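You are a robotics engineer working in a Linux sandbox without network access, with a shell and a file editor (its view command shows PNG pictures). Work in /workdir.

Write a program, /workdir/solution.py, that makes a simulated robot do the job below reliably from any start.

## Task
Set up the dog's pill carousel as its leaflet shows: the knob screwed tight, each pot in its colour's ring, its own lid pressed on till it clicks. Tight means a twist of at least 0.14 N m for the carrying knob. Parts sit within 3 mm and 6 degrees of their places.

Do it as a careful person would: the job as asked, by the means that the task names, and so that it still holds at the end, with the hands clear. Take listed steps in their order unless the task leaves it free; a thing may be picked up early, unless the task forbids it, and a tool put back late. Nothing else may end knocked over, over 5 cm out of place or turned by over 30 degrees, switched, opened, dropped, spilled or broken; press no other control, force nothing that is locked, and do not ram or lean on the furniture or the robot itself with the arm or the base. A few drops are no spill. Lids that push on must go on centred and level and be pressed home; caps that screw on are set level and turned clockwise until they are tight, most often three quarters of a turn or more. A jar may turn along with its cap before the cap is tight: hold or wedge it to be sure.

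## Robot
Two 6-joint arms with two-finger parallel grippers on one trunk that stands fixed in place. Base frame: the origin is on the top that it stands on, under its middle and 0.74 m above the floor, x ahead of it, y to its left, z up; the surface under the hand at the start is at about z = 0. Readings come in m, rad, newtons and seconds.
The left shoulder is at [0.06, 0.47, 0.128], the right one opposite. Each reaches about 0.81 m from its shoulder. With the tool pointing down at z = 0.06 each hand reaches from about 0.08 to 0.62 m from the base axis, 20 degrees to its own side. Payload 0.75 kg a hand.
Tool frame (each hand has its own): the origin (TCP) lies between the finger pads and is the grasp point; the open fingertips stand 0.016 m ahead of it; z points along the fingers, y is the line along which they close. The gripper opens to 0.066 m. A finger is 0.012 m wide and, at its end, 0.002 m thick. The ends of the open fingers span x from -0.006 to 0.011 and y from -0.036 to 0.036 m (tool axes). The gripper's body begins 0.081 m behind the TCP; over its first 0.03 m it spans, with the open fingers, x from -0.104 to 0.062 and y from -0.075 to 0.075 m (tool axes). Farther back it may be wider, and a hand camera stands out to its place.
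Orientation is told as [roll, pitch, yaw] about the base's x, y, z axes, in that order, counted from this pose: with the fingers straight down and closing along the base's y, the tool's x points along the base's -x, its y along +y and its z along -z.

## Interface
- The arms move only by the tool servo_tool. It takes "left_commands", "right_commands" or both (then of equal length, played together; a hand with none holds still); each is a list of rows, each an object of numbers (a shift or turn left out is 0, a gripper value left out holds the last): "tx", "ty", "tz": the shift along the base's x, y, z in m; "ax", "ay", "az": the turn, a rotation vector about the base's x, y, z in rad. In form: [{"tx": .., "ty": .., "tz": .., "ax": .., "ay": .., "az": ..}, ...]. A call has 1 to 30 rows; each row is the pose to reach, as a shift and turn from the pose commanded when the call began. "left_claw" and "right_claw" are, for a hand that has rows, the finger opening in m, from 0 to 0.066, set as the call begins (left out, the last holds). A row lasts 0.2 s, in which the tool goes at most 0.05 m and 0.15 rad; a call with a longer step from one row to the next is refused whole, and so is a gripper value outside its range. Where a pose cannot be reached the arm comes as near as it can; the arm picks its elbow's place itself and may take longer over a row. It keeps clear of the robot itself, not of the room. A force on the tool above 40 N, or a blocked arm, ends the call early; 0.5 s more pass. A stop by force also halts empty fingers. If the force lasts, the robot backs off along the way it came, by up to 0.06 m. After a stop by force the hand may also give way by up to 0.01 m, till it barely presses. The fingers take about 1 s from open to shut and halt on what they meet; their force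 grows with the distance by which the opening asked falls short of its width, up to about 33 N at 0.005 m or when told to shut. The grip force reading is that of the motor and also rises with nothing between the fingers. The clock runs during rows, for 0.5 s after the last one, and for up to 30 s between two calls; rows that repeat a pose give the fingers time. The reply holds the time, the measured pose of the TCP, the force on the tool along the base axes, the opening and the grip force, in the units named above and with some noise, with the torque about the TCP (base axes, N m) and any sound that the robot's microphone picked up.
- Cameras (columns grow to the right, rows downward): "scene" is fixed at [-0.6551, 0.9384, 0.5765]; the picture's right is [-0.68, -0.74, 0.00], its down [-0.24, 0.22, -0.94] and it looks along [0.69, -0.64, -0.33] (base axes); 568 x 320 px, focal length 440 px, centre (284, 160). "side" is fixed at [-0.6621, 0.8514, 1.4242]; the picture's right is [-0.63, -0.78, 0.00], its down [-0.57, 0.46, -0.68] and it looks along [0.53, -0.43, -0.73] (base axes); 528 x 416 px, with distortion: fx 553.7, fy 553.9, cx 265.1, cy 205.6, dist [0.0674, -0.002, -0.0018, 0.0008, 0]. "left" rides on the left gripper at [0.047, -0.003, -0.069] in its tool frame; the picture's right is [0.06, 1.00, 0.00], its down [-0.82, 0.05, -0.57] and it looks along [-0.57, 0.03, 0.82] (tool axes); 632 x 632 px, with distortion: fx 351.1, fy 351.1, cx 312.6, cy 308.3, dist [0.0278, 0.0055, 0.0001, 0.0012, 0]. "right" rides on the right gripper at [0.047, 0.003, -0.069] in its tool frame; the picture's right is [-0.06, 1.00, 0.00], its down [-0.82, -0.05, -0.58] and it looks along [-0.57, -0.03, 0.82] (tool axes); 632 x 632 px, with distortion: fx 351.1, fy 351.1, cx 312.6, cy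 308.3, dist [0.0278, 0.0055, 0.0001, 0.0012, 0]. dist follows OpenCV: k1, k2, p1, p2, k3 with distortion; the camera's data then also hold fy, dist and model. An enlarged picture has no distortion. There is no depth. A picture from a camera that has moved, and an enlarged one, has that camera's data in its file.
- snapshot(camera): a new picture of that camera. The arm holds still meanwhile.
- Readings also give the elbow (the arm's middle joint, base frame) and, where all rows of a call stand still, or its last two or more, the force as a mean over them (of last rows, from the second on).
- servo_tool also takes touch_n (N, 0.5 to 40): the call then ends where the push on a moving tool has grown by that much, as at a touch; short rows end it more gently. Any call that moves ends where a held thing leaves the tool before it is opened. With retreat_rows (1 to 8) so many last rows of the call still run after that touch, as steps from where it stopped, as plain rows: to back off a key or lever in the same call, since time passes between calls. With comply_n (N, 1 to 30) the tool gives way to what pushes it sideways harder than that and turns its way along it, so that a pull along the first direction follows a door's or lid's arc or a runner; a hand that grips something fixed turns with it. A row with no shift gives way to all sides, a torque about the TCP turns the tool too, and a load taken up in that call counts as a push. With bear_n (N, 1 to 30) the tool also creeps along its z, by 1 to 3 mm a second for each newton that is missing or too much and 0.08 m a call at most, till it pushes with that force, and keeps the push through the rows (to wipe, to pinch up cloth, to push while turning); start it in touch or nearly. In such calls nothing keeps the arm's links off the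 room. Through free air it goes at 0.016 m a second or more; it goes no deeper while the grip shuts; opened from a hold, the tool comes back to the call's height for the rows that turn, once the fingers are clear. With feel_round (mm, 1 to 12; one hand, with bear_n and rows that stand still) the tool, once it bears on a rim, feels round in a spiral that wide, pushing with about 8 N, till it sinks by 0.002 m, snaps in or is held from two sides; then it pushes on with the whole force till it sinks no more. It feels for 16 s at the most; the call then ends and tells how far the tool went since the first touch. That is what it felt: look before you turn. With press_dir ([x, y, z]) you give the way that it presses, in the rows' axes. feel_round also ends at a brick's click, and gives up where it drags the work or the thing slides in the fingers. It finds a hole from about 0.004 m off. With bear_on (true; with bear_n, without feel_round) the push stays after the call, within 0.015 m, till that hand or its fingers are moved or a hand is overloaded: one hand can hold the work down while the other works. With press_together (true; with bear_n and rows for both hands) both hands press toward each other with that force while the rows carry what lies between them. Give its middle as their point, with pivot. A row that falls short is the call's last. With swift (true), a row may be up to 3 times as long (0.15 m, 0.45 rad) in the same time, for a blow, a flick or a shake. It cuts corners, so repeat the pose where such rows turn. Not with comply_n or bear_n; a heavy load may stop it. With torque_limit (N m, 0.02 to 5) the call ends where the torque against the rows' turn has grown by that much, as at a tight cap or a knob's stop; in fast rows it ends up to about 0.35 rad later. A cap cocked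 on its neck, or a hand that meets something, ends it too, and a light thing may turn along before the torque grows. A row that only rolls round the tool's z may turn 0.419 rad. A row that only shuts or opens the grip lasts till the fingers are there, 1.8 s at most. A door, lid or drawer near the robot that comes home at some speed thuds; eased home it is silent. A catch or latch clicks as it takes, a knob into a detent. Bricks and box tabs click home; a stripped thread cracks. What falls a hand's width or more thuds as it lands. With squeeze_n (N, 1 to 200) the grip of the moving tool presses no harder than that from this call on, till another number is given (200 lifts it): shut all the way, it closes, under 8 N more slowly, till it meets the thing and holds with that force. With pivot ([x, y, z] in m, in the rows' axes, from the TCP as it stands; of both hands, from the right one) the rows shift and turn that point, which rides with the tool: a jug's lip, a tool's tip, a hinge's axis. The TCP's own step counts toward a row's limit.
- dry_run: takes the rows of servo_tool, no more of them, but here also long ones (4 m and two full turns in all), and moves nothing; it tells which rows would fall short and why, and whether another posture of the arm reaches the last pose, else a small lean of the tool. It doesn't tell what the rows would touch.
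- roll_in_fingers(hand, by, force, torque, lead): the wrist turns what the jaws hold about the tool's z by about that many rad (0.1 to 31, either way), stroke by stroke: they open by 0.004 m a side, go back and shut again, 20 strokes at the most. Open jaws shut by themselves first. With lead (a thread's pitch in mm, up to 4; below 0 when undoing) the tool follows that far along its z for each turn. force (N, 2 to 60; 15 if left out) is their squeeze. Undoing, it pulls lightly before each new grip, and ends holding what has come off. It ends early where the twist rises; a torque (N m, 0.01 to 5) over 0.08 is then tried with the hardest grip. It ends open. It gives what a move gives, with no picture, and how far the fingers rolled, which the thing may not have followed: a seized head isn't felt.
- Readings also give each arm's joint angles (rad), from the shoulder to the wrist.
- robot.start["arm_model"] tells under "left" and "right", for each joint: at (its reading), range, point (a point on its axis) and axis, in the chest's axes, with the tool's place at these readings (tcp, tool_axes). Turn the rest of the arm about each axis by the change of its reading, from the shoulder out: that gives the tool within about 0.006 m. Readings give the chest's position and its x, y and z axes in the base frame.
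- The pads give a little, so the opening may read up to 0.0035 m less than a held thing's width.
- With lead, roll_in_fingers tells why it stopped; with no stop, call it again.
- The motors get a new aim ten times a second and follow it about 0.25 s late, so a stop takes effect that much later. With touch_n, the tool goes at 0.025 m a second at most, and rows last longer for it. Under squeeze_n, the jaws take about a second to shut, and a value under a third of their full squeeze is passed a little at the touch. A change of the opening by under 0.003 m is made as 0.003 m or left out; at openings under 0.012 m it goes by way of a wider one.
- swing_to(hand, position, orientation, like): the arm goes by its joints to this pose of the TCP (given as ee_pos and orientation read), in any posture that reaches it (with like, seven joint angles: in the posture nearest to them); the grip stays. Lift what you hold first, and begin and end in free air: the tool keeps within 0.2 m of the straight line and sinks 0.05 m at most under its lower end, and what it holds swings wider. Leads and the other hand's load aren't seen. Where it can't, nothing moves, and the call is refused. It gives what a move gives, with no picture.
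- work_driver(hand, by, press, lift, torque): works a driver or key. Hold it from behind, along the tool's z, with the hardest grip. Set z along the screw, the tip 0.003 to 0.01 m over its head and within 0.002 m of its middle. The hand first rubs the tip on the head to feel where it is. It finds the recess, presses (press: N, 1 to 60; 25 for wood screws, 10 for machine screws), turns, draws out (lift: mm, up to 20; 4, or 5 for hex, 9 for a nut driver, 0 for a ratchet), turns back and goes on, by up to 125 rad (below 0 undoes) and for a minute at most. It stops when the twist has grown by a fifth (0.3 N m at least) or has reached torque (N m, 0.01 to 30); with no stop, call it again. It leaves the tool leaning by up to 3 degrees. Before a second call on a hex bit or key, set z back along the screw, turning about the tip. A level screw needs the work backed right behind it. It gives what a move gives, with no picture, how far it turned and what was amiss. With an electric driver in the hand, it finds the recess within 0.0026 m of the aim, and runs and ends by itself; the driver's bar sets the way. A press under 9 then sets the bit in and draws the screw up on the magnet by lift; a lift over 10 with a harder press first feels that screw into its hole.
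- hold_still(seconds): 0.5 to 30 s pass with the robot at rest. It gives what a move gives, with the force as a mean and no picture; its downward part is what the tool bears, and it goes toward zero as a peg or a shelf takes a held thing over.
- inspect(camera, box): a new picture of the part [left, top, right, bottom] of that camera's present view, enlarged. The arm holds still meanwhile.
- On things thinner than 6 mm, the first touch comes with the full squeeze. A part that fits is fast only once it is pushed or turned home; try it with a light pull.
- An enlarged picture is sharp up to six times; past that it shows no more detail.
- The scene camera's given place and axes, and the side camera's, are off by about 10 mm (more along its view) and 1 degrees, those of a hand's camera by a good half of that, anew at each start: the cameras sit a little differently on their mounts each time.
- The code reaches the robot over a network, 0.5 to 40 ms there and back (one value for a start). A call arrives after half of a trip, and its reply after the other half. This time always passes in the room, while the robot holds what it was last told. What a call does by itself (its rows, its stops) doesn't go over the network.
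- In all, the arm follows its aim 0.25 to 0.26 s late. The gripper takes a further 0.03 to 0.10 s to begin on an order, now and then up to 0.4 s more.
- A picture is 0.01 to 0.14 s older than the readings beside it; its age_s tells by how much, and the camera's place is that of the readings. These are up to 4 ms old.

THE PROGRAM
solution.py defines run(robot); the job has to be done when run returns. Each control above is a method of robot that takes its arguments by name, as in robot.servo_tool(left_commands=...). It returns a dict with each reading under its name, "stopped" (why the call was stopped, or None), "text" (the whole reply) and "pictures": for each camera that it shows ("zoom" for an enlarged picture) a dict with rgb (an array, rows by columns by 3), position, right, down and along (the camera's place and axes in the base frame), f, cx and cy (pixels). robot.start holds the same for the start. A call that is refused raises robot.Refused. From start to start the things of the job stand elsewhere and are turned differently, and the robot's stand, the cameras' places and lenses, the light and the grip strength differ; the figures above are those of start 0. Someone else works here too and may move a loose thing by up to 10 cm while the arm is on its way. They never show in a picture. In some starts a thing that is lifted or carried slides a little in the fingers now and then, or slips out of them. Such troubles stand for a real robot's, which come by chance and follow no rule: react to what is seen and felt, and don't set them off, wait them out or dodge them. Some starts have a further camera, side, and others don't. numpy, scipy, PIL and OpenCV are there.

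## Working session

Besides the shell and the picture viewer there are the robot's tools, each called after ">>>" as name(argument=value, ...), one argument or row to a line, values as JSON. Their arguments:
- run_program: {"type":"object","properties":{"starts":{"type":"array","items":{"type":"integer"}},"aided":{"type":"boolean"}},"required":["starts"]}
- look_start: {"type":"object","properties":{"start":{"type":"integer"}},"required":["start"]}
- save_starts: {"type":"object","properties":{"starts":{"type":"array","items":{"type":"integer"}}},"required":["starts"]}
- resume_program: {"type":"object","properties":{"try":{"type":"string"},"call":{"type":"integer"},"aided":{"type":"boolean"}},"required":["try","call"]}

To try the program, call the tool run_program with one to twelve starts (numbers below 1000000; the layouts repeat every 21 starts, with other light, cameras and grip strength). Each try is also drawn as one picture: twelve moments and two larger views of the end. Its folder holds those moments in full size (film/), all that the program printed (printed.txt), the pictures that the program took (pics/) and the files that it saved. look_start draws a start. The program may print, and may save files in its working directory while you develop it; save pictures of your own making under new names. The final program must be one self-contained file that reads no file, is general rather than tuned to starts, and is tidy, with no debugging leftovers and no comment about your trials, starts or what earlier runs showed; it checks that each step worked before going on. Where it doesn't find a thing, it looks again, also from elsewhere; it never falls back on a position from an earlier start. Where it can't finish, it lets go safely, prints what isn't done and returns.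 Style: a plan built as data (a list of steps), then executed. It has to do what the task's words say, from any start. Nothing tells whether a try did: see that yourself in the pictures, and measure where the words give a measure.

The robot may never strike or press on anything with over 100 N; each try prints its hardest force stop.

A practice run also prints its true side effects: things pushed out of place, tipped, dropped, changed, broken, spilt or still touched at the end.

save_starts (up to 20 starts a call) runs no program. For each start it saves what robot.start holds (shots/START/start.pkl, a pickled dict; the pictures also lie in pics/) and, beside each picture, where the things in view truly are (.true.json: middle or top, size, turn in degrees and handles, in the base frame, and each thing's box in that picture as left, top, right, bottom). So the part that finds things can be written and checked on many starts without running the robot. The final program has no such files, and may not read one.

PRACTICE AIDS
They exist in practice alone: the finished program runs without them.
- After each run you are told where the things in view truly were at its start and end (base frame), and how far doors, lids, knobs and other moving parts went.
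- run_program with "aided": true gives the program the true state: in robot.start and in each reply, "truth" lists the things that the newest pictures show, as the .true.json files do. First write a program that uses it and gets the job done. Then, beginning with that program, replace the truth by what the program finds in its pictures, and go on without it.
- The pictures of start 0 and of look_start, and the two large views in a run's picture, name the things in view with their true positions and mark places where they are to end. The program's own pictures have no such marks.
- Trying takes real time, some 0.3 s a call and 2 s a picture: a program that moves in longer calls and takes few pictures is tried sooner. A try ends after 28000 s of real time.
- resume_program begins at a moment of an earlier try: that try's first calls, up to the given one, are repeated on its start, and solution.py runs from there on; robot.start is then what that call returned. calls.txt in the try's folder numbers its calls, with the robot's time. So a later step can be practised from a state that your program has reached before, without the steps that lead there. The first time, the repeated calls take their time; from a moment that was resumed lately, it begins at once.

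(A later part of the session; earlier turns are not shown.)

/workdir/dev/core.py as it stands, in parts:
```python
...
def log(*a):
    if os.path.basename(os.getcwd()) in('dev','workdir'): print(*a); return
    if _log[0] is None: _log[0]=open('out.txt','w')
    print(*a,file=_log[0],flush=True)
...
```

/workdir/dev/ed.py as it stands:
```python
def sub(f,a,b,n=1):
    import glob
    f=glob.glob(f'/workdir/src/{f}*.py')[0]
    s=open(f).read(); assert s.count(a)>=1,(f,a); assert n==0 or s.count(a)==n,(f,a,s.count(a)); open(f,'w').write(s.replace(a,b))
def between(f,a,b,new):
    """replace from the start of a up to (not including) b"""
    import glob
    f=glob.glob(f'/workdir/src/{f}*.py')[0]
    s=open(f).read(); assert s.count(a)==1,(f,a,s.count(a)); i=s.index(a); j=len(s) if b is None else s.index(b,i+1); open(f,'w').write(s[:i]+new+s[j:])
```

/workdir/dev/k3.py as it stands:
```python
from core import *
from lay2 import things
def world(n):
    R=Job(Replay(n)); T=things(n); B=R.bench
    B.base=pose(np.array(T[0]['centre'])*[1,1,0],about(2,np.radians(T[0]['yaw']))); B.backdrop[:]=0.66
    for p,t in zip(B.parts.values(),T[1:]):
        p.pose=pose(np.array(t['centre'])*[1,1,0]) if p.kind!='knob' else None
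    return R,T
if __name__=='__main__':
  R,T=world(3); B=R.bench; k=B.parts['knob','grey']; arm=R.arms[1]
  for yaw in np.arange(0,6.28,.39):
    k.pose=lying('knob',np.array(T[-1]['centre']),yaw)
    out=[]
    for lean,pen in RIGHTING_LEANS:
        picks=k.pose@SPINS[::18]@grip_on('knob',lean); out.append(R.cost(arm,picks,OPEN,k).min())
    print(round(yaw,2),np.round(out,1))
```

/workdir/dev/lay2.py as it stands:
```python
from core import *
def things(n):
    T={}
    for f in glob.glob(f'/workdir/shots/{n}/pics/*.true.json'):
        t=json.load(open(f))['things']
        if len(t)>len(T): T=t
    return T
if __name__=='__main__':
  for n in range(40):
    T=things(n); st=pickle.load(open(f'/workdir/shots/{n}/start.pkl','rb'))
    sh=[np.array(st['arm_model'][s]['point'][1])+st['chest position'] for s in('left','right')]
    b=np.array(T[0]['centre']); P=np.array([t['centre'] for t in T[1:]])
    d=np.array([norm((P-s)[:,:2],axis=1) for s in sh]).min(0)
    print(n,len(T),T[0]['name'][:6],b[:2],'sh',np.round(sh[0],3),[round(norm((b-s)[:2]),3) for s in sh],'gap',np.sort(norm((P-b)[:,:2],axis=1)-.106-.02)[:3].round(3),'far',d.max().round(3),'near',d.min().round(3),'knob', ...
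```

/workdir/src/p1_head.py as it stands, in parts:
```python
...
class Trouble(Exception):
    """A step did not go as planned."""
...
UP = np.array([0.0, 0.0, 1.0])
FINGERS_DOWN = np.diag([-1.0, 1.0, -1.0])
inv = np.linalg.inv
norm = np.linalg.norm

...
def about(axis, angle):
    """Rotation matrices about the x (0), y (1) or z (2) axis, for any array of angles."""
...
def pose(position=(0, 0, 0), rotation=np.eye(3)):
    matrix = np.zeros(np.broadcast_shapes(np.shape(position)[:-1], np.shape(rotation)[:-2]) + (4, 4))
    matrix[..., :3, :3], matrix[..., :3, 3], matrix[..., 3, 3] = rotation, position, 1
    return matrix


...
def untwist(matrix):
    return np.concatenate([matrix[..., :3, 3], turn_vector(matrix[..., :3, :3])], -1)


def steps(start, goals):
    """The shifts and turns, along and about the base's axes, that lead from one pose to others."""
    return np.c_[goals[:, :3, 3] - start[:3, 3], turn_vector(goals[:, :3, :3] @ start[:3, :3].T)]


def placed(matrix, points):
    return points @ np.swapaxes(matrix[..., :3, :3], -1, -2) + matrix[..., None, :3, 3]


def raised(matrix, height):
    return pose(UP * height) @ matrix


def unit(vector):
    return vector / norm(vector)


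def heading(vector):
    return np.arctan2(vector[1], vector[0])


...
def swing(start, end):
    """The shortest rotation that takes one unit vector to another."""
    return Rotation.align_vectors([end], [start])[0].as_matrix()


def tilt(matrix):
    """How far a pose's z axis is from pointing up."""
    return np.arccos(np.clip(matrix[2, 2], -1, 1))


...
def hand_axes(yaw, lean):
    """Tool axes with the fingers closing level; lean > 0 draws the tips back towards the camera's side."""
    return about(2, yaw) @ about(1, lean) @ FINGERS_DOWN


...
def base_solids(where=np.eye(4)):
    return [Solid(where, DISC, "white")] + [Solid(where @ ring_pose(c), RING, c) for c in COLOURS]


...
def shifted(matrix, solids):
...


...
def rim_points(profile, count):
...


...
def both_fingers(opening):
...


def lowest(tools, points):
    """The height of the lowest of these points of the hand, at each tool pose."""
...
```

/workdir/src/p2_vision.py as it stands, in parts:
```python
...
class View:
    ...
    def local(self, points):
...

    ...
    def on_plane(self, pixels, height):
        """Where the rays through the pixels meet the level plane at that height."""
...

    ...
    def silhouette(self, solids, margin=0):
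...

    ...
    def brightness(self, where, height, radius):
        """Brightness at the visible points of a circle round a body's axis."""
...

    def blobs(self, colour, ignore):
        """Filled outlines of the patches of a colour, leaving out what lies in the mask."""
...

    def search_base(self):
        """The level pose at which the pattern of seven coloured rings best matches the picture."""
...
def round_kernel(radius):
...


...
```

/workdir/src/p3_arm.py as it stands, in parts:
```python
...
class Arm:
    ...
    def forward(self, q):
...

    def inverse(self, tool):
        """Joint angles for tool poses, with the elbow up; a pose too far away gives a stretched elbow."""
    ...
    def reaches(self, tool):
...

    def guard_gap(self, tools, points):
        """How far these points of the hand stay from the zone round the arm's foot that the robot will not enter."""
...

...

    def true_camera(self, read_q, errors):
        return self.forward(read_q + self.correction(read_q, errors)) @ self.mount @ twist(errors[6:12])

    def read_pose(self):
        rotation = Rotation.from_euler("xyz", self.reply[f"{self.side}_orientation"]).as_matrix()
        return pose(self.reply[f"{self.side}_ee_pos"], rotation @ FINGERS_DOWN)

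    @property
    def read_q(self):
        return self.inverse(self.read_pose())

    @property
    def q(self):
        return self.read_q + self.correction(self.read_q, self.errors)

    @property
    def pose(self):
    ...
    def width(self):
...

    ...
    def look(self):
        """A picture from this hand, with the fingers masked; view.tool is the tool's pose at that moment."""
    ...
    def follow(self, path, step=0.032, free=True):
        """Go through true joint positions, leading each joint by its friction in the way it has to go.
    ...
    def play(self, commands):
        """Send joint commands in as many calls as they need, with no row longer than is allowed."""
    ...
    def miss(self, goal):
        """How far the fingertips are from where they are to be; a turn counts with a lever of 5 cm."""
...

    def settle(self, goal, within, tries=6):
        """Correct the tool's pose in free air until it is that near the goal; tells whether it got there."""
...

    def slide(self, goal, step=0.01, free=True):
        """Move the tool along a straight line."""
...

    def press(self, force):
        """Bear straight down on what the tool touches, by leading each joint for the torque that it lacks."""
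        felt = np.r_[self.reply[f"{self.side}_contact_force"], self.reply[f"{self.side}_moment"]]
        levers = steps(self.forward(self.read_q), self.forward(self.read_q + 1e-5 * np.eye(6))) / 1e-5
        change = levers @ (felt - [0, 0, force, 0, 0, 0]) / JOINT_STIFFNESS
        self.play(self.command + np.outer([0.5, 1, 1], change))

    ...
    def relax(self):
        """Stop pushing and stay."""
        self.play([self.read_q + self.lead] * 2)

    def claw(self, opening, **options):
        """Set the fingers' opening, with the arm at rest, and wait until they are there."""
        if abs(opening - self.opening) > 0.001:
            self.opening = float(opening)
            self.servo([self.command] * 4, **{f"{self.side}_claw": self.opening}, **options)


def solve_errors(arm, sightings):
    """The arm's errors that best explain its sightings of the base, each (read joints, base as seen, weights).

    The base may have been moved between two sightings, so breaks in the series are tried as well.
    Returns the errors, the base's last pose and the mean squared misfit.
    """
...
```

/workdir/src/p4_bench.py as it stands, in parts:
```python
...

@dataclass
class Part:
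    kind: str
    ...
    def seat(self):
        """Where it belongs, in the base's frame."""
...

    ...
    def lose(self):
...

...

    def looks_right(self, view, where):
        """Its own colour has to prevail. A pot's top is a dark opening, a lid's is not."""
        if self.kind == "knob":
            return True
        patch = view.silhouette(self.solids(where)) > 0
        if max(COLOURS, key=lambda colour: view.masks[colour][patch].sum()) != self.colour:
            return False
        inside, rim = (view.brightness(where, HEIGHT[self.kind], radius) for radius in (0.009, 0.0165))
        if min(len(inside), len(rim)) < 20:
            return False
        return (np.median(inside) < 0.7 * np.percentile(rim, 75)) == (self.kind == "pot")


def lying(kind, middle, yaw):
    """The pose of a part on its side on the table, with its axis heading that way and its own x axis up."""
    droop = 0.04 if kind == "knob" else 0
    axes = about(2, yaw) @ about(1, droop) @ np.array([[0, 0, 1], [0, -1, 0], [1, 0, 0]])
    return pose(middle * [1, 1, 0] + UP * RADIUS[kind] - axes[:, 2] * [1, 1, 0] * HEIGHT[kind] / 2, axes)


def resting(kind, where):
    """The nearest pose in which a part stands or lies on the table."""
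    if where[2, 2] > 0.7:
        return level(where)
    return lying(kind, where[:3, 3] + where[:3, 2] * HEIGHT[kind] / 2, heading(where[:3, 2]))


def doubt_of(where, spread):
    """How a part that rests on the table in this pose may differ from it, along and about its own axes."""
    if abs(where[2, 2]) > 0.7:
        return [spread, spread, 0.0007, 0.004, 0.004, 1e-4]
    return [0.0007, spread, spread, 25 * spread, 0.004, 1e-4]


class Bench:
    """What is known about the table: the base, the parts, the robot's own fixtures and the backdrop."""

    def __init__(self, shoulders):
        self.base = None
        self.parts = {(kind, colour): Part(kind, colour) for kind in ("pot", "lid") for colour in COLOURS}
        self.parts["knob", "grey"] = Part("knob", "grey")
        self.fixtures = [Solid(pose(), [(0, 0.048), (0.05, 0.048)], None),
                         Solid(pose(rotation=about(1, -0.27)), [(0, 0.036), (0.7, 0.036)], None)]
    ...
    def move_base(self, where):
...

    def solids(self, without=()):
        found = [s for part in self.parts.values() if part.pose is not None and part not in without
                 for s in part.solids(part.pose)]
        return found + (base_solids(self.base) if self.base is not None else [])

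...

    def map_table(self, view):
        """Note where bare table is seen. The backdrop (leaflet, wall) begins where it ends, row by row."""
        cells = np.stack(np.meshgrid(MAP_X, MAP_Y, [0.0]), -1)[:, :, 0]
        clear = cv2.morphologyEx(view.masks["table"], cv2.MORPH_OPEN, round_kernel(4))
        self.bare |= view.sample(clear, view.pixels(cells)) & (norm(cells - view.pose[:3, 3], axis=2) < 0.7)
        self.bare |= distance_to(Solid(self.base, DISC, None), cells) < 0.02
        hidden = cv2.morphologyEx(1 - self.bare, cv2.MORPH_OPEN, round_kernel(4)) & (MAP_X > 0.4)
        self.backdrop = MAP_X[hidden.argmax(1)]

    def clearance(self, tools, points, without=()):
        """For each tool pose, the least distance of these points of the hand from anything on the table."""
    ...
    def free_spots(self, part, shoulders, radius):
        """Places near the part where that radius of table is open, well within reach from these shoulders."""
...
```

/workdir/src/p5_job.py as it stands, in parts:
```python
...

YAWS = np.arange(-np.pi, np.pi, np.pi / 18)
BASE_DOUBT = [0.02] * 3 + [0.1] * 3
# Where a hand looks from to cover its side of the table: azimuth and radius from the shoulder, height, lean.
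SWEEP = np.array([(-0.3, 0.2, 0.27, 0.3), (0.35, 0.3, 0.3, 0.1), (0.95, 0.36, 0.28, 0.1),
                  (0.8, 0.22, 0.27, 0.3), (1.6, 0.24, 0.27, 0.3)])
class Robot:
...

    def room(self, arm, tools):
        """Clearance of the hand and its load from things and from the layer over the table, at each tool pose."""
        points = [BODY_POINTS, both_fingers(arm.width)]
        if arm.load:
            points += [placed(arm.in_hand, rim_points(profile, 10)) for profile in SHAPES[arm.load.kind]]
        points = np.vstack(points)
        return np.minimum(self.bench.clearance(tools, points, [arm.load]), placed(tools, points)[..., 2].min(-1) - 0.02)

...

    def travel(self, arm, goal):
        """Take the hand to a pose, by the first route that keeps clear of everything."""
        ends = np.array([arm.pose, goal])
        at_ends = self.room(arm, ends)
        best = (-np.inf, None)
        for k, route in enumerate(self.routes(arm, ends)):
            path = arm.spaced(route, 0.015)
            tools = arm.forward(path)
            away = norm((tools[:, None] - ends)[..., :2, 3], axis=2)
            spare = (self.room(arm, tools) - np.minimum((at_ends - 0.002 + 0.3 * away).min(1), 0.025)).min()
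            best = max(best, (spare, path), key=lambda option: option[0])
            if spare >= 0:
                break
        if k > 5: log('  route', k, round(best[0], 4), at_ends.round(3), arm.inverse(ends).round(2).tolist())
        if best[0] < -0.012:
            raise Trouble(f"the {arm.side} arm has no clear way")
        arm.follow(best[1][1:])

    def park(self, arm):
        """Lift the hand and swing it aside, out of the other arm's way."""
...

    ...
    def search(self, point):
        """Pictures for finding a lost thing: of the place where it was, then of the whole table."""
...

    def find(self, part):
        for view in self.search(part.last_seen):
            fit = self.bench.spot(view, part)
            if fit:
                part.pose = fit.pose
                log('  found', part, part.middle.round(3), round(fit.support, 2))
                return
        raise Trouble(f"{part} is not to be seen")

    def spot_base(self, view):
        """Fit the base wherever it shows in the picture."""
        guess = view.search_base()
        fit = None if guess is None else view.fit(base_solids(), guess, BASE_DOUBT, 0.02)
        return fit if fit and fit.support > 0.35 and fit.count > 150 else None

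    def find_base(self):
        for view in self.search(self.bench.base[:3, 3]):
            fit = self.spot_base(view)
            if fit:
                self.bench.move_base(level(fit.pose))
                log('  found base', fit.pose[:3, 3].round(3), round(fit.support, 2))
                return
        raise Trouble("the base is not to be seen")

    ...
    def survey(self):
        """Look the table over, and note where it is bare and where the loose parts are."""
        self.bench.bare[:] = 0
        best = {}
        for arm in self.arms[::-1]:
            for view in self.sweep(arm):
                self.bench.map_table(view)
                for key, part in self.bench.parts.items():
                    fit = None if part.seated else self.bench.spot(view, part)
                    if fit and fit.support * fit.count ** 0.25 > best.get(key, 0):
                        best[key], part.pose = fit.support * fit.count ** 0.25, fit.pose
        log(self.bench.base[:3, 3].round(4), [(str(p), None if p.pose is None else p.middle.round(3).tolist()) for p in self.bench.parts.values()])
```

```bash
cd /workdir/dev; cat > e2.py <<'E'
from ed import *
between('p4','@dataclass\nclass Part','    @property\n    def seat','''@dataclass(eq=False)
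class Part:
    kind: str
    colour: str
    pose: np.ndarray = None
    seated: bool = False
    clicked: bool = False
    lift: float = 0.0  # how far a seated part still is above its place
    last_seen: np.ndarray = None
    tried: list = field(default_factory=list)  # tool poses that have been used on it

    def __str__(self):
        return "the knob" if self.kind == "knob" else f"the {self.colour} {self.kind}"

''')
between('p4','    def looks_right(','class Bench:','''    def looks_right(self, view, where):
        """Its own colour has to prevail, and the end that faces the camera has to be open or shut as it should."""
        if self.kind == "knob":
            return True
        patch = view.silhouette(self.solids(where)) > 0
        if max(COLOURS, key=lambda colour: view.masks[colour][patch].sum()) != self.colour:
            return False
        facing = unit(view.pose[:3, 3] - where[:3, 3]) @ where[:3, 2]
        inside, rim = (view.brightness(where, HEIGHT[self.kind] * (facing > 0), radius) for radius in (0.009, 0.0165))
        if min(len(inside), len(rim)) < 20 or abs(facing) < 0.3:
            return False
        return (np.median(inside) < 0.7 * np.percentile(rim, 75)) == ((self.kind == "pot") == (facing > 0))


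def centred(kind, middle, axes):
    return pose(middle - axes[:, 2] * HEIGHT[kind] / 2, axes)


def lying(kind, middle, yaw):
    """The pose of a part on its side on the table, with its axis heading that way and its own x axis up."""
    droop = 0.04 if kind == "knob" else 0
    axes = about(2, yaw) @ about(1, droop) @ np.array([[0, 0, 1], [0, -1, 0], [1, 0, 0]])
    return centred(kind, middle * [1, 1, 0] + UP * (RADIUS[kind] - droop * HEIGHT[kind] / 2), axes)


def resting(kind, where):
    """The nearest pose in which a part stands or lies on the table."""
    middle = where[:3, 3] + where[:3, 2] * HEIGHT[kind] / 2
    if abs(where[2, 2]) < 0.7:
        return lying(kind, middle, heading(where[:3, 2]))
    axes = swing(where[:3, 2], UP * np.sign(where[2, 2])) @ where[:3, :3]
    return centred(kind, middle * [1, 1, 0] + UP * HEIGHT[kind] / 2, axes)


def on_table(kind, where):
    rest = resting(kind, where)
    return abs(where[2, 3] - rest[2, 3]) < 0.006 and where[:3, 2] @ rest[:3, 2] > 0.99


def doubt_of(kind, where, spread):
    """How a loose part that is about in this pose may differ from it, along and about its own axes."""
    if not on_table(kind, where):
        return [spread, spread, spread, 25 * spread, 25 * spread, 1e-4]
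    if abs(where[2, 2]) > 0.7:
        return [spread, spread, 0.0007, 0.004, 0.004, 1e-4]
    return [0.0007, spread, spread, 25 * spread, 0.004, 1e-4]


''')
between('p4','    def solids(self, without=()):\n        found','    def map_table(','''    def loose(self, without=()):
        parts = [part for part in self.parts.values() if part.pose is not None and not part.seated]
        return [solid for part in parts if part not in without for solid in part.solids(part.pose)]

    def carousel(self, without=()):
        """The base with all that is seated on it, in its own frame."""
        parts = [part for part in self.parts.values() if part.seated and part not in without]
        return base_solids() + [solid for part in parts for solid in part.solids(raised(part.seat, part.lift))]

    def solids(self, without=()):
        return self.loose(without) + (shifted(self.base, self.carousel(without)) if self.base is not None else [])

    def patches(self, view, part):
        """Patches of the part's colour that do not belong to the carousel."""
        return view.blobs(part.colour, view.silhouette(shifted(self.base, self.carousel()[1:]), 2))

    def usual_poses(self, view, part):
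        """Poses on the table that would explain a patch: the knob on its side, the other parts upright."""
        for blob in self.patches(view, part):
            around = (cv2.dilate(blob, round_kernel(9)) > cv2.dilate(blob, round_kernel(3))) & (view.fingers == 0)
            if view.masks["table"][around].sum() < 0.3 * around.sum():
                continue
            if part.kind == "knob":
                spots = view.on_plane(np.argwhere(blob)[::3, ::-1], RADIUS["knob"] - 0.0013)
                spread, axes = np.linalg.eigh(np.cov(spots[:, :2].T))
                if 0.012 < spread[1] ** 0.5 < 0.045 and spread[0] ** 0.5 < 0.02:
                    yield from (lying("knob", spots.mean(0), heading(way * axes[:, 1])) for way in (1, -1))
                continue
            depth = cv2.distanceTransform(blob, cv2.DIST_L2, 5)
            for _ in range(2):
                _, radius, _, centre = cv2.minMaxLoc(depth)
                spot = view.on_plane(centre, HEIGHT[part.kind] / 2)[0]
                if 0.008 < radius * view.local(spot)[2] / view.focal[0] < 0.03:
                    yield pose(spot * [1, 1, 0])
                cv2.circle(depth, centre, round(1.5 * radius), 0, -1)

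    def fallen_poses(self, view, part):
        """Poses that would explain a patch if the part has fallen: any way up, on the table or on the carousel."""
        kind, half = part.kind, HEIGHT[part.kind] / 2
        for blob in self.patches(view, part):
            centre = np.argwhere(blob).mean(0)[::-1]
            spot = view.on_plane(centre, half)[0]
            if not 0.015 < blob.sum() ** 0.5 * view.local(spot)[2] / view.focal[0] < 0.09:
                continue
            over_base = norm((spot - self.base[:3, 3])[:2]) < BASE_RADIUS + 0.04
            for floor in (0, BASE_TOP, RING_TOP, BASE_TOP + HEIGHT["pot"]) if over_base else (0,):
                upright, lower = (view.on_plane(centre, floor + height)[0] for height in (half, RADIUS[kind]))
                yield from (centred(kind, upright, axes) for axes in (np.eye(3), FINGERS_DOWN))
                yield from (raised(lying(kind, lower, yaw), floor) for yaw in YAWS[::3])

    def spot(self, view, part, fallen=False):
        """The best fit of a loose part in this picture, or None."""
        others = self.solids([p for p in self.parts.values() if p.colour == part.colour and not p.seated])
        guesses = [*self.usual_poses(view, part), *(self.fallen_poses(view, part) if fallen else [])]
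        fits = [view.fit(part.solids(), guess, doubt_of(part.kind, guess, 0.01), 0.008, others)
                for guess in guesses if norm(view.local(guess[:3, 3])) < 0.6]
        fits = [fit for fit in fits if fit.support > 0.5 and fit.count > 25 and part.looks_right(view, fit.pose)]
        return max(fits, key=lambda fit: fit.support, default=None)

''')
sub('p5','YAWS = np.arange(-np.pi, np.pi, np.pi / 18)\n','')
sub('p1','FINGERS_DOWN = np.diag([-1.0, 1.0, -1.0])\n','FINGERS_DOWN = np.diag([-1.0, 1.0, -1.0])\nYAWS = np.arange(-np.pi, np.pi, np.pi / 18)\n')
between('p5','    def room(self','    def travel(','''    def gap(self, arm, tools, points, part):
        """For each tool pose, how far these points of the hand stay from everything but the table and the part."""
        return np.minimum(self.bench.clearance(tools, points, [part]), arm.guard_gap(tools, points))

    def room(self, arm, tools):
        """Clearance of the hand and its load from things and from the layer over the table, at each tool pose."""
        points = [BODY_POINTS, both_fingers(arm.width)]
        if arm.load:
            points += [placed(arm.in_hand, rim_points(profile, 10)) for profile in SHAPES[arm.load.kind]]
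        points = np.vstack(points)
        return np.minimum(self.gap(arm, tools, points, arm.load), lowest(tools, points) - 0.02)

    def routes(self, arm, ends):
        """Joint paths between two tool poses: ever higher arcs, then drawn in, then by way of some third posture."""
        first, last = arm.inverse(ends)

        def tops(heights):
            return np.clip(arm.inverse(np.array(list(map(raised, ends, heights)))), JOINT_LOW, JOINT_HIGH)

        for height in (0, 0.08, 0.11, 0.14, 0.18, 0.23):
            yield np.array([first, *tops(np.maximum(height - ends[:, 2, 3], 0)), last])
        up, down = tops(np.maximum(0.15 - ends[:, 2, 3], 0))
        yield np.array([first, up, np.r_[up[0], DRAWN_IN, up[5]], np.r_[down[0], DRAWN_IN, down[5]], down, last])
        for _ in range(80):
            up, down = tops(self.dice.uniform(0, 0.1, 2))
            via = up + (down - up) * self.dice.random(6) + self.dice.normal(0, 0.15, 6)
            yield np.array([first, up, np.clip(via, JOINT_LOW, JOINT_HIGH), down, last])

''')
sub('p5','BASE_DOUBT = [0.02] * 3 + [0.1] * 3\n','BASE_DOUBT = [0.02] * 3 + [0.1] * 3\nDRAWN_IN = [-0.16, 1.7, 0, 1.6]\n')
between('p5','    def find(self, part):','    def find_base(','''    def find(self, part):
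        """Look for a part; near where it was last seen, it may have fallen."""
        for view in self.search(part.last_seen):
            fit = self.bench.spot(view, part, fallen=part.last_seen is not None)
            if fit:
                part.pose = fit.pose
                log('  found', part, part.middle.round(3), part.pose[:3, 2].round(2), round(fit.support, 2))
                return
        raise Trouble(f"{part} is not to be seen")

    def spot_base(self, view):
        """Fit the base wherever it shows in the picture."""
        guess = view.search_base()
        fit = None if guess is None else view.fit(self.bench.carousel(), guess, BASE_DOUBT, 0.02)
        return fit if fit and fit.support > 0.35 and fit.count > 150 else None

''')
sub('p5','''        log(self.bench.base[:3, 3].round(4), [(str''','''        for part in self.bench.parts.values():
            if part.pose is None:
                with suppress(Trouble):
                    self.find(part)
        log(self.bench.base[:3, 3].round(4), [(str''')
E
python e2.py
cat > ../src/p6_hands.py <<'E'
# ------------------------------------------------------------------------------ handling

PAD = np.array([0.0, 0.0, 0.01])
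HOVER = 0.045
# Where parts are gripped: how far up their axis, and how wide they are there.
HOLDS = {"pot": (0.022, 0.036), "lid": (0.0085, 0.0424), "knob": (0.067, 0.0316), "shaft": (0.036, 0.016)}
SPINS = pose(rotation=about(2, YAWS))
HELD_DOUBT = [0.0015, 0.001, 0.004, 0.01, 0.06, 1e-4]


def leans_round(best, spread, step, weight):
    """Angles between a grip and its part's axis, each with a penalty that grows from the best one on."""
    offsets = sorted(np.arange(-round(spread / step), round(spread / step) + 1) * step, key=abs)
    return [(way * (best + offset), weight * abs(offset)) for offset in offsets for way in ((-1, 1) if best else (1,))]


SEATING_LEANS = leans_round(0, 0.48, 0.08, 4)
STANDING_LEANS = leans_round(0, 0.88, 0.08, 4)
RIGHTING_LEANS = leans_round(1.0, 0.4, 0.1, 2)
LYING_LEANS = leans_round(np.pi / 2, 0.6, 0.15, 2)
TURNING_LEANS = leans_round(0.75 * np.pi, 0.1, 0.05, 2)

Move = namedtuple("Move", "cost arm span pick put seating", defaults=(None,) * 5)
NO_MOVE = Move(np.inf)


def cheapest(moves):
    return min(moves, key=lambda move: move.cost)


def grip_on(hold, lean):
    """The tool's pose in a part's frame; the fingers close along the part's y axis."""
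    height, pad = HOLDS[hold][0], PAD
    if hold in ("pot", "lid"):
        height, pad = height + 0.007 * abs(np.sin(lean)), PAD + [TIP[0], 0, 0]
        if abs(lean) > 0.65 * np.pi:
            height = HEIGHT[hold] - height
    return pose(UP * height, hand_axes(0, lean)) @ pose(-pad)


class Handler(Robot):
    """Choosing grips, and picking and putting parts by eye."""

    def cost(self, arm, tools, part, span, margin):
        """How awkward each tool pose is for taking or leaving a part; infinite where it is impossible.

        The margin is the room that is wanted beside the fingers. Poses that have been tried before cost more.
        """
        cost = np.full(len(tools), np.inf)
        good = (np.abs(tools[:, 2, 1]) < 0.52) & (lowest(tools, BODY_POINTS) > 0.01)
        good &= (lowest(tools, both_fingers(span + 0.016)) > 0) & arm.reaches(tools) & arm.reaches(raised(tools, 0.02))
        if good.any():
            tools, q = tools[good], arm.inverse(tools[good])
            body = np.minimum(self.gap(arm, tools, BODY_POINTS, part), lowest(tools, BODY_POINTS))
            fingers = self.gap(arm, tools, both_fingers(span + 0.005), part)
            cramped = np.maximum(1 - body / 0.025, 0) ** 2 + np.maximum(1 - fingers / margin, 0) ** 2
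            strained = 3 * np.maximum(0.75 - q[:, 2], 0) + 2 * np.maximum(0.5 - q[:, 4], 0) + 0.02 * q[:, 5] ** 2
            repeated = sum(norm(steps(earlier, tools) / np.repeat([0.015, 0.3], 3), axis=1) < 1 for earlier in part.tried)
            cost[good] = (np.where((body > 0.002) & (fingers > 0), 0, np.inf)
                          + 3 * cramped + strained + 3 * np.abs(tools[:, 2, 1]) + repeated)
        return cost

    def put_cost(self, arm, puts, part, span, seating):
        """At a ring, the camera is best outside the base, from where it sees the other rings."""
        cost = self.cost(arm, puts, part, span, 0.008 if seating else 0.015)
        if seating and part.kind != "knob":
            cost += 0.5 - 0.5 * puts[:, :3, 0] @ self.bench.base[:3, :3] @ unit(part.seat[:3, 3] * [1, 1, 0])
        return cost

    def opening_for(self, arm, tool, part, span):
        """The opening that leaves the fingers as far from the part as from anything else."""
        def slack(opening):
            fingers = both_fingers(opening)
            sunk = abs(tool[2, 1]) > 0.1 and lowest(tool, fingers) < 0.0005
            return min((opening - span) / 2, self.gap(arm, tool[None], fingers, part)[0], 0 if sunk else 1)

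        return max(np.minimum(span + np.arange(0.006, 0.031, 0.002), OPEN), key=slack)

    def plan(self, arm, part, goals, leans, hold, seating=False):
        """The easiest way for the arm to take the part and bring it to one of these poses."""
        best, span = NO_MOVE, HOLDS[hold][1]
        for lean, penalty in leans:
            if penalty < best.cost and len(goals):
                grips = SPINS @ grip_on(hold, lean)
                picks, puts = part.pose @ grips, np.vstack([goal @ grips for goal in goals])
                taking = penalty + self.cost(arm, picks, part, span, 0.02)
                if taking.min() < best.cost:
                    leaving = self.put_cost(arm, puts, part, span, seating)
                    best = cheapest([best, Move(taking.min() + leaving.min(), arm, span, picks[taking.argmin()],
                                                puts[leaving.argmin()], seating)])
        return best

    def best_at_seat(self, part):
        """The arm and the tool pose with which the part's seat is easiest to work on."""
        best, span = NO_MOVE, HOLDS[part.kind][1]
        for lean, penalty in SEATING_LEANS[:1] if part.kind == "knob" else SEATING_LEANS:
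            puts = self.bench.base @ part.seat @ SPINS @ grip_on(part.kind, lean)
            for arm in self.arms if penalty < best.cost else []:
                cost = penalty + self.put_cost(arm, puts, part, span, True)
                best = cheapest([best, Move(cost.min(), arm, span, None, puts[cost.argmin()], True)])
        return best

    def stands(self, part, arms):
        """Poses in which the part can be stood on the table, within reach of these arms."""
        return pose(self.bench.free_spots(part, [arm.shoulder for arm in arms], RADIUS[part.kind]))

    def beds(self, part, arm):
        """Poses in which the part can be laid on its side, such that the arm can stand it up from there."""
        return [lying(part.kind, spot, heading(spot - arm.shoulder) + angle)
                for spot in self.bench.free_spots(part, [arm.shoulder], 0.04) for angle in (-1.6, 1.6)]

    def choose(self, part, bother):
        """The part's next move: to its seat, or to where it is easier to take, if that is worth the bother."""
        ideal, kind = self.best_at_seat(part), part.kind
        if not ideal.arm:
            return NO_MOVE
        log('  ideal', ideal.arm.side, round(ideal.cost, 2))

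        def to_stand(leans):
            return cheapest(self.plan(arm, part, self.stands(part, [arm, ideal.arm]), leans, kind) for arm in self.arms)

        def to_bed(leans, hold):
            return cheapest(self.plan(arm, part, self.beds(part, arm), leans, hold) for arm in self.arms)

        if tilt(part.pose) > 0.75 * np.pi:
            return to_bed(TURNING_LEANS, kind)
        if tilt(part.pose) > 0.25 * np.pi:
            move, extra = to_stand(RIGHTING_LEANS), 3 * bother
            other = to_bed(LYING_LEANS, "shaft" if kind == "knob" else kind) if move.cost > extra else NO_MOVE
        else:
            leans = SEATING_LEANS[:1] if kind == "knob" else SEATING_LEANS
            move = cheapest(self.plan(arm, part, [self.bench.base @ part.seat], leans, kind, True) for arm in self.arms)
            extra = ideal.cost + bother
            other = to_stand(STANDING_LEANS) if move.cost > extra else NO_MOVE
        return other if other.cost + extra < move.cost else move

    def fetch(self, part):
        """Take a part in a grip that can seat it; it may have to be stood up or brought nearer first."""
        for bother in (0.8, 2, 4, 8, 16):
            if part.pose is None:
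                self.find(part)
            if on_table(part.kind, part.pose):
                part.pose = resting(part.kind, part.pose)
            move = self.choose(part, bother)
            if not move.arm:
                break
            log(part, 'direct' if move.seating else 'relay', move.arm.side, round(move.cost, 2), 'lean', np.arccos(np.clip(-move.pick[:3, 2] @ part.pose[:3, 2], -1, 1)).round(2), 'at', part.middle.round(3), 'to', move.put[:3, 3].round(3), 'q', move.arm.inverse(np.array([move.pick, move.put])).round(2).tolist(), 't', move.arm.reply['clock'])
            self.pick(part, move)
            if move.seating:
                return move
            self.set_down(move.arm, move.put)
        part.lose()
        raise Trouble(f"there is no good grip on {part}")

    def refit(self, view, part, search):
        """Bring a loose part's pose up to date; it has to be about where it was."""
        doubt = doubt_of(part.kind, part.pose, 0.005)
        fit = view.fit(part.solids(), part.pose, doubt, search, self.bench.solids([part]))
        log('  refit', round(fit.support, 2), fit.count, (untwist(inv(part.pose) @ fit.pose) * 1000).round(1))
        if fit.support < 0.35:
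            fit = self.bench.spot(view, part)
            if not fit:
                part.lose()
                raise Trouble(f"{part} is not where it was")
            if norm(fit.pose[:3, 3] - part.pose[:3, 3]) > 0.015 or fit.pose[:3, 2] @ part.pose[:3, 2] < 0.95:
                part.pose = fit.pose
                raise Trouble(f"{part} has moved")
            fit = view.fit(part.solids(), pose(fit.pose[:3, 3], part.pose[:3, :3]), doubt, 0.003)
        part.pose = fit.pose

    def glance(self, view, without):
        """Note any other loose parts that show nearby in the picture, as they may have been moved."""
        for part in self.bench.parts.values():
            fit = None if part.seated or part in without else self.bench.spot(view, part)
            if fit and fit.support > 0.65 and norm(fit.pose[:2, 3] - view.tool[:2, 3]) < 0.15:
                if part.pose is None or norm(fit.pose[:3, 3] - part.pose[:3, 3]) > 0.008: log('  glance', part, None if part.pose is None else part.pose[:3, 3].round(3), fit.pose[:3, 3].round(3), round(fit.support, 2))
                part.pose = fit.pose

    def pick(self, part, move):
        arm, relative = move.arm, inv(part.pose) @ move.pick
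        part.tried += [move.pick, move.put]
        self.park(self.other(arm))
        arm.claw(self.opening_for(arm, move.pick, part, move.span))
        self.travel(arm, raised(move.pick, HOVER))
        view = arm.look()
        self.refit(view, part, 0.012)
        self.glance(view, [part])
        if self.bench.clearance((part.pose @ relative)[None], both_fingers(arm.opening), [part]) < -0.002:
            raise Trouble(f"something is in the way of {part}")
        arm.settle(raised(part.pose @ relative, 0.03), (arm.opening - move.span) / 7, 3)
        arm.slide(raised(part.pose @ relative, 0.005))
        self.refit(arm.look(), part, 0.004)
        arm.settle(part.pose @ relative, 0.001, 4)
        log('  at grip', (untwist(inv(part.pose @ relative) @ arm.pose) * 1000).round(1), round(arm.opening, 3))
        if arm.miss(part.pose @ relative) > 0.004:
            raise Trouble(f"the hand does not get to {part}")
        if not arm.grip(move.span):
            raise Trouble(f"the fingers missed {part}")
        view = arm.look()
        self.refit(view, part, 0.003)
        arm.load, arm.in_hand = part, inv(view.tool) @ part.pose
        arm.slide(raised(arm.pose, 0.025))
        self.check_load(arm, arm.look())

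    def check_load(self, arm, view):
        """Measure how the part lies in the fingers."""
        part = arm.load
        guess, others = view.tool @ arm.in_hand, self.bench.solids([part])
        fit = view.fit(part.solids(), guess, [1e-4] * 3 + [1e-3] * 3, 0.0005, others)
        loose = view.fit(part.solids(), guess, HELD_DOUBT, 0.004, others)
        log('  held', round(fit.support, 2), round(loose.support, 2), fit.count, (untwist(inv(guess) @ loose.pose) * 1000).round(1), arm.width)
        if loose.support > fit.support + 0.25:
            fit = loose
            arm.in_hand = inv(view.tool) @ fit.pose
            log('  SLID')
        part.pose = view.tool @ arm.in_hand
        if not arm.holding or (fit.support < 0.15 and fit.count > 20):
            raise Trouble(f"{part} has slipped")

    def check_base(self, view, search=0.004, without=()):
        """Bring the base's pose up to date. It may have turned a little, but has to be about where it was."""
        base, body = self.bench.base, self.bench.carousel(without)
        others = self.bench.loose() + [solid for part in without if part.seated for solid in part.solids(part.pose)]
        fit = view.fit(body, base, [0.003, 0.003, 0.001, 0.004, 0.004, 0.02], search, others)
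        log('  base', round(fit.support, 2), fit.count, (untwist(inv(base) @ fit.pose) * 1000).round(1))
        if fit.support < 0.4:
            guesses = base @ pose(rotation=about(2, np.linspace(-0.6, 0.3, 7)))
            fits = [view.fit(body, guess, [0.01, 0.01, 0.001, 0.004, 0.004, 0.1], 0.012, others) for guess in guesses]
            fit = max([fit] + fits, key=lambda option: option.support)
            log('  base again', round(fit.support, 2), fit.count, (untwist(inv(base) @ fit.pose) * 1000).round(1))
        if fit.support < 0.28:
            raise Trouble("the base is not where it was")
        self.bench.move_base(fit.pose)

    @staticmethod
    def aligned(arm, goal):
        """The tool pose, nearest to the present one, that brings the held part into the goal's place and axis."""
        now = arm.pose @ arm.in_hand
        return pose(goal[:3, 3], swing(now[:3, 2], goal[:3, 2]) @ now[:3, :3]) @ inv(arm.in_hand)

    def let_go(self, arm):
        """Open the fingers as far as there is room, and lift them straight off the part."""
        part, arm.load = arm.load, None
        log('  before', (arm.pose[:3, 3] * 1000).round(1))
        arm.relax()
        held = arm.pose
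        part.pose = held @ arm.in_hand
        arm.claw(self.opening_for(arm, held, part, arm.span))
        log('  let go', (held[:3, 3] * 1000).round(1), (untwist(inv(held) @ arm.pose) * 1000).round(1), round(arm.opening, 3))
        arm.follow(arm.inverse(np.array([raised(held, height) for height in (0.002, 0.015, 0.03, HOVER)])), 0.007)
        log('  lifted', (untwist(inv(raised(held, HOVER)) @ arm.pose) * 1000).round(1))

    def set_down(self, arm, put):
        """Put the held part on the table."""
        part = arm.load
        spot = resting(part.kind, put @ arm.in_hand)
        self.travel(arm, raised(put, 0.03))
        view = arm.look()
        self.check_load(arm, view)
        self.glance(view, [part])
        if self.bench.clearance(spot[None], np.vstack([rim_points(p, 12) for p in SHAPES[part.kind]]), [part]) < 0.002:
            raise Trouble(f"the place meant for {part} is taken")
        goal = self.aligned(arm, spot)
        arm.settle(raised(goal, 0.006), 0.002)
        arm.slide(raised(goal, -0.002), free=False)
        log('  down', (untwist(inv(goal) @ arm.pose) * 1000).round(1), arm.reply[arm.side + '_contact_force'])
        self.let_go(arm)
        part.pose = resting(part.kind, part.pose)
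E
python - <<'E'
from ed import *
sub('p3','''        self.play([self.read_q + self.lead] * 2)
''','''        self.play([self.inverse(raised(self.forward(self.read_q + self.lead), -0.0007))] * 2)
''')
sub('p3','''        """Stop pushing and stay."""''','''        """Stop pushing, but stay in touch."""''')
sub('p3','''self.opening}, **options)
''','''self.opening}, **options)

    def grip(self, span):
        """Shut the fingers; tells whether they met something of that width."""
        self.claw(0, squeeze_n=200)
        self.span = span
        return abs(self.width - span + 0.0015) < 0.004
''')
E
cat > plansim.py <<'E'
"""walk through the plan with true positions, teleporting the parts"""
from k3 import *
import sys,io,contextlib
for n in map(int,sys.argv[1:]):
  for flip in (0,1):
    R,T=world(n); B=R.bench; k=B.parts['knob','grey']
    k.pose=lying('knob',np.array(T[-1]['centre']),np.radians(T[-1]['yaw'])+flip*np.pi)
    out=[]; t0=time.time()
    for p in [k]+list(B.parts.values())[:14*flip]:
        s=''
        for bother in (0.8,2,4,8,16):
            with contextlib.redirect_stdout(io.StringIO()): m=R.choose(p,bother)
            if not m.arm: s+='NONE'; break
            s+=m.arm.side[0].upper() if m.seating else m.arm.side[0]
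            grip=inv(p.pose)@m.pick; op=R.opening_for(m.arm,m.pick,p,m.span)
            gg=m.arm.guard_gap(m.pick[None],np.vstack([BODY_POINTS,both_fingers(op)]))[0]
            if op<min(m.span+.02,.065) or gg<.012: s+=f'[{(op-m.span)*500:.0f},{gg*1000:.0f}]'
            if m.seating:
                s+=f'{m.cost:.1f}'+(f'/{np.arccos(min(1,-grip[2,2])):.2f}' if grip[2,2]>-.999 else ''); break
            if m.cost>1: s+=f'({m.cost:.1f})'
            p.pose=resting(p.kind,m.put@inv(grip))
        p.seated=True; B.move_base(B.base); out.append(s)
    print(n,' '.join(out),round(time.time()-t0),end=' | ' if not flip else '\n')
E
(python plansim.py 0 1 2 3 4 5 6 7 8 9 10 > ps1.txt &  python plansim.py 11 12 13 14 15 16 17 18 19 20 > ps2.txt; wait); cat ps1.txt ps2.txt
```

```text
0 rR0.0 0 | 0 r(2.4)R0.0 lR0.8 lR0.8 lR0.8 R0.8 R0.8 R1.7/0.16 lR0.9 R1.3/0.16 R0.5 R0.5 R0.5 R0.6 R1.5/0.16 R2.0 6
1 rR0.0 0 | 1 rR0.0 lR0.8 R0.8 L1.5/0.16 R1.1 R0.8 lR0.8 lR0.8 R1.3/0.16 R0.6 R1.0 R0.6 R0.5 R0.5 R1.9 4
2 r[10,11](1.7)rR0.0 0 | 2 r[11,10]R0.0 lR0.8 R0.8 lR0.9 R0.9 R0.8 R1.6/0.16 R0.8 R0.4 R0.6 R1.0 R0.6 R0.5 R0.5 R1.9 4
3 rrR0.0 0 | 3 rR0.0 R0.8 lR0.8 lR0.8 lR0.8 L1.1 L0.8 L1.7/0.16 R0.5 R0.7/0.08 R0.5 R0.5 R0.7 R0.6 R2.0 4
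4 rR0.0 0 | 4 rR0.0 R2.7/0.40 L0.8 L2.9/0.32 lR1.5/0.08 lR1.4/0.08 R0.8 lR0.8 R0.7/0.08 R0.6 R1.0 R0.6 R0.5 R0.5 R1.9 5
5 r(1.2)L0.1 0 | 5 rrL0.0 L1.1 lR0.8 L1.4/0.08 L0.8 L0.8 L1.8/0.24 L0.8 R1.5/0.16 R1.3/0.24 R0.5 R0.5 R0.9 rL0.5 rL1.9 5
6 rR0.0 0 | 6 rR0.0 lR0.8 lR0.8 lR1.4/0.08 lR0.8 L0.8 L0.8 L1.6/0.16 R0.5 R0.5 R0.5 R0.5 R1.1/0.16 R0.6 R2.0 5
7 rR0.0 0 | 7 rR0.0 lR1.1 lR1.1 R1.8/0.24 L0.9 L0.8 L0.8 L0.8 R0.4 R0.5 R0.8/0.08 R0.5 R0.6 R1.0 R1.9 5
8 rR0.0 0 | 8 rrR0.0 lR0.8 lR0.8 lR0.8 R1.2/0.08 L0.8 L0.8 L0.8 R0.4 R0.5 R0.5 R0.5 R0.6 R1.0 R2.5/0.32 5
9 rL0.2 0 | 9 rL0.2 L0.8 rL0.8 L1.9/0.16 lR1.1 L1.5/0.08 L0.8 L0.8 rL0.4 rL0.6 R2.2/0.24 R0.5 R0.5 L0.5 R2.6/0.24 5
10 rR0.0 0 | 10 rR0.0 lR0.8 R1.1/0.08 lR1.7/0.16 L0.8 R0.8 L0.8 L0.8 R1.3/0.16 R0.5 R0.5 R0.5 R0.6 R0.7 R2.5/0.32 5
11 rR0.0 0 | 11 rR0.0 L0.8 R2.6/0.40 L0.9 lR0.8 lR0.8 lR0.8 L1.4 R0.4 R0.9/0.08 R0.6 R0.5 R1.0/0.16 R0.5 R1.9 5
12 rR0.0 0 | 12 r(1.3)R0.0 lR0.8 lR0.8 lR0.8 lR0.8 L0.8 L0.8 R0.9 R0.4 R0.5 R0.5 R0.5 L0.6 R0.6 R2.0 5
13 r[11,10](1.2)rR0.0 0 | 13 rR0.0 lR0.8 lR0.8 lR0.8 lR0.8 R0.8 L0.8 R0.9 R0.4 R2.2/0.24 R0.5 R0.5 R0.6 R1.0 R2.7/0.24 6
14 r(1.8)R0.0 0 | 14 rR0.0 lR0.8 lR0.8 lR0.8 lR0.8 L1.9/0.16 L0.8 L0.8 R0.4 R0.5 R1.3/0.16 R0.5 R0.6 L0.5 R2.5/0.32 6
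15 rR0.0 0 | 15 rR0.0 lR0.8 lR0.8 lR0.8 L2.0/0.24 R0.8 L0.8 L1.3 R0.5 R0.5 R1.3/0.16 R0.5 R0.6 R1.3/0.16 R2.5/0.08 5
16 rR0.0 0 | 16 r[11,11](1.1)rR0.0 lR0.8 L1.3/0.08 L1.5/0.16 R1.6/0.08 lR0.8 lR0.8 lR0.8 R0.4 R0.6 R1.0 R1.0/0.08 R0.5 R[10,10]0.7 R1.9 4
17 rR0.0 0 | 17 rR0.0 lR1.1 lR1.1 lR1.1 lR1.1 L0.8 L0.8 L0.8 R0.5 R0.5 R0.5 R0.5 R0.6 R0.6 R2.0 5
18 rR0.9 0 | 18 rrR0.9 lR0.8 L1.7/0.16 L2.2/0.32 lR2.7/0.24 lR1.9/0.16 lR0.8 lR0.8 R0.4 R1.2/0.16 R2.2/0.32 R2.7/0.32 R1.8/0.32 R0.5 R1.9 6
19 rl(1.6)L0.0 0 | 19 rl(1.6)L0.0 L0.8 L1.2 L1.2 L0.8 L0.8 L0.8 L0.8 R1.1/0.16 R0.5 R0.7 R0.5 R0.6 R2.0/0.16 R2.0 4
20 rR0.4 0 | 20 rR0.4 lR2.0/0.24 lR1.0 lR0.8 lR0.8 R1.5/0.16 L1.7/0.16 L2.6/0.32 R1.6/0.24 R0.8 R0.6 R1.3/0.16 R0.5 R1.1/0.16 R3.1/0.24 5
```

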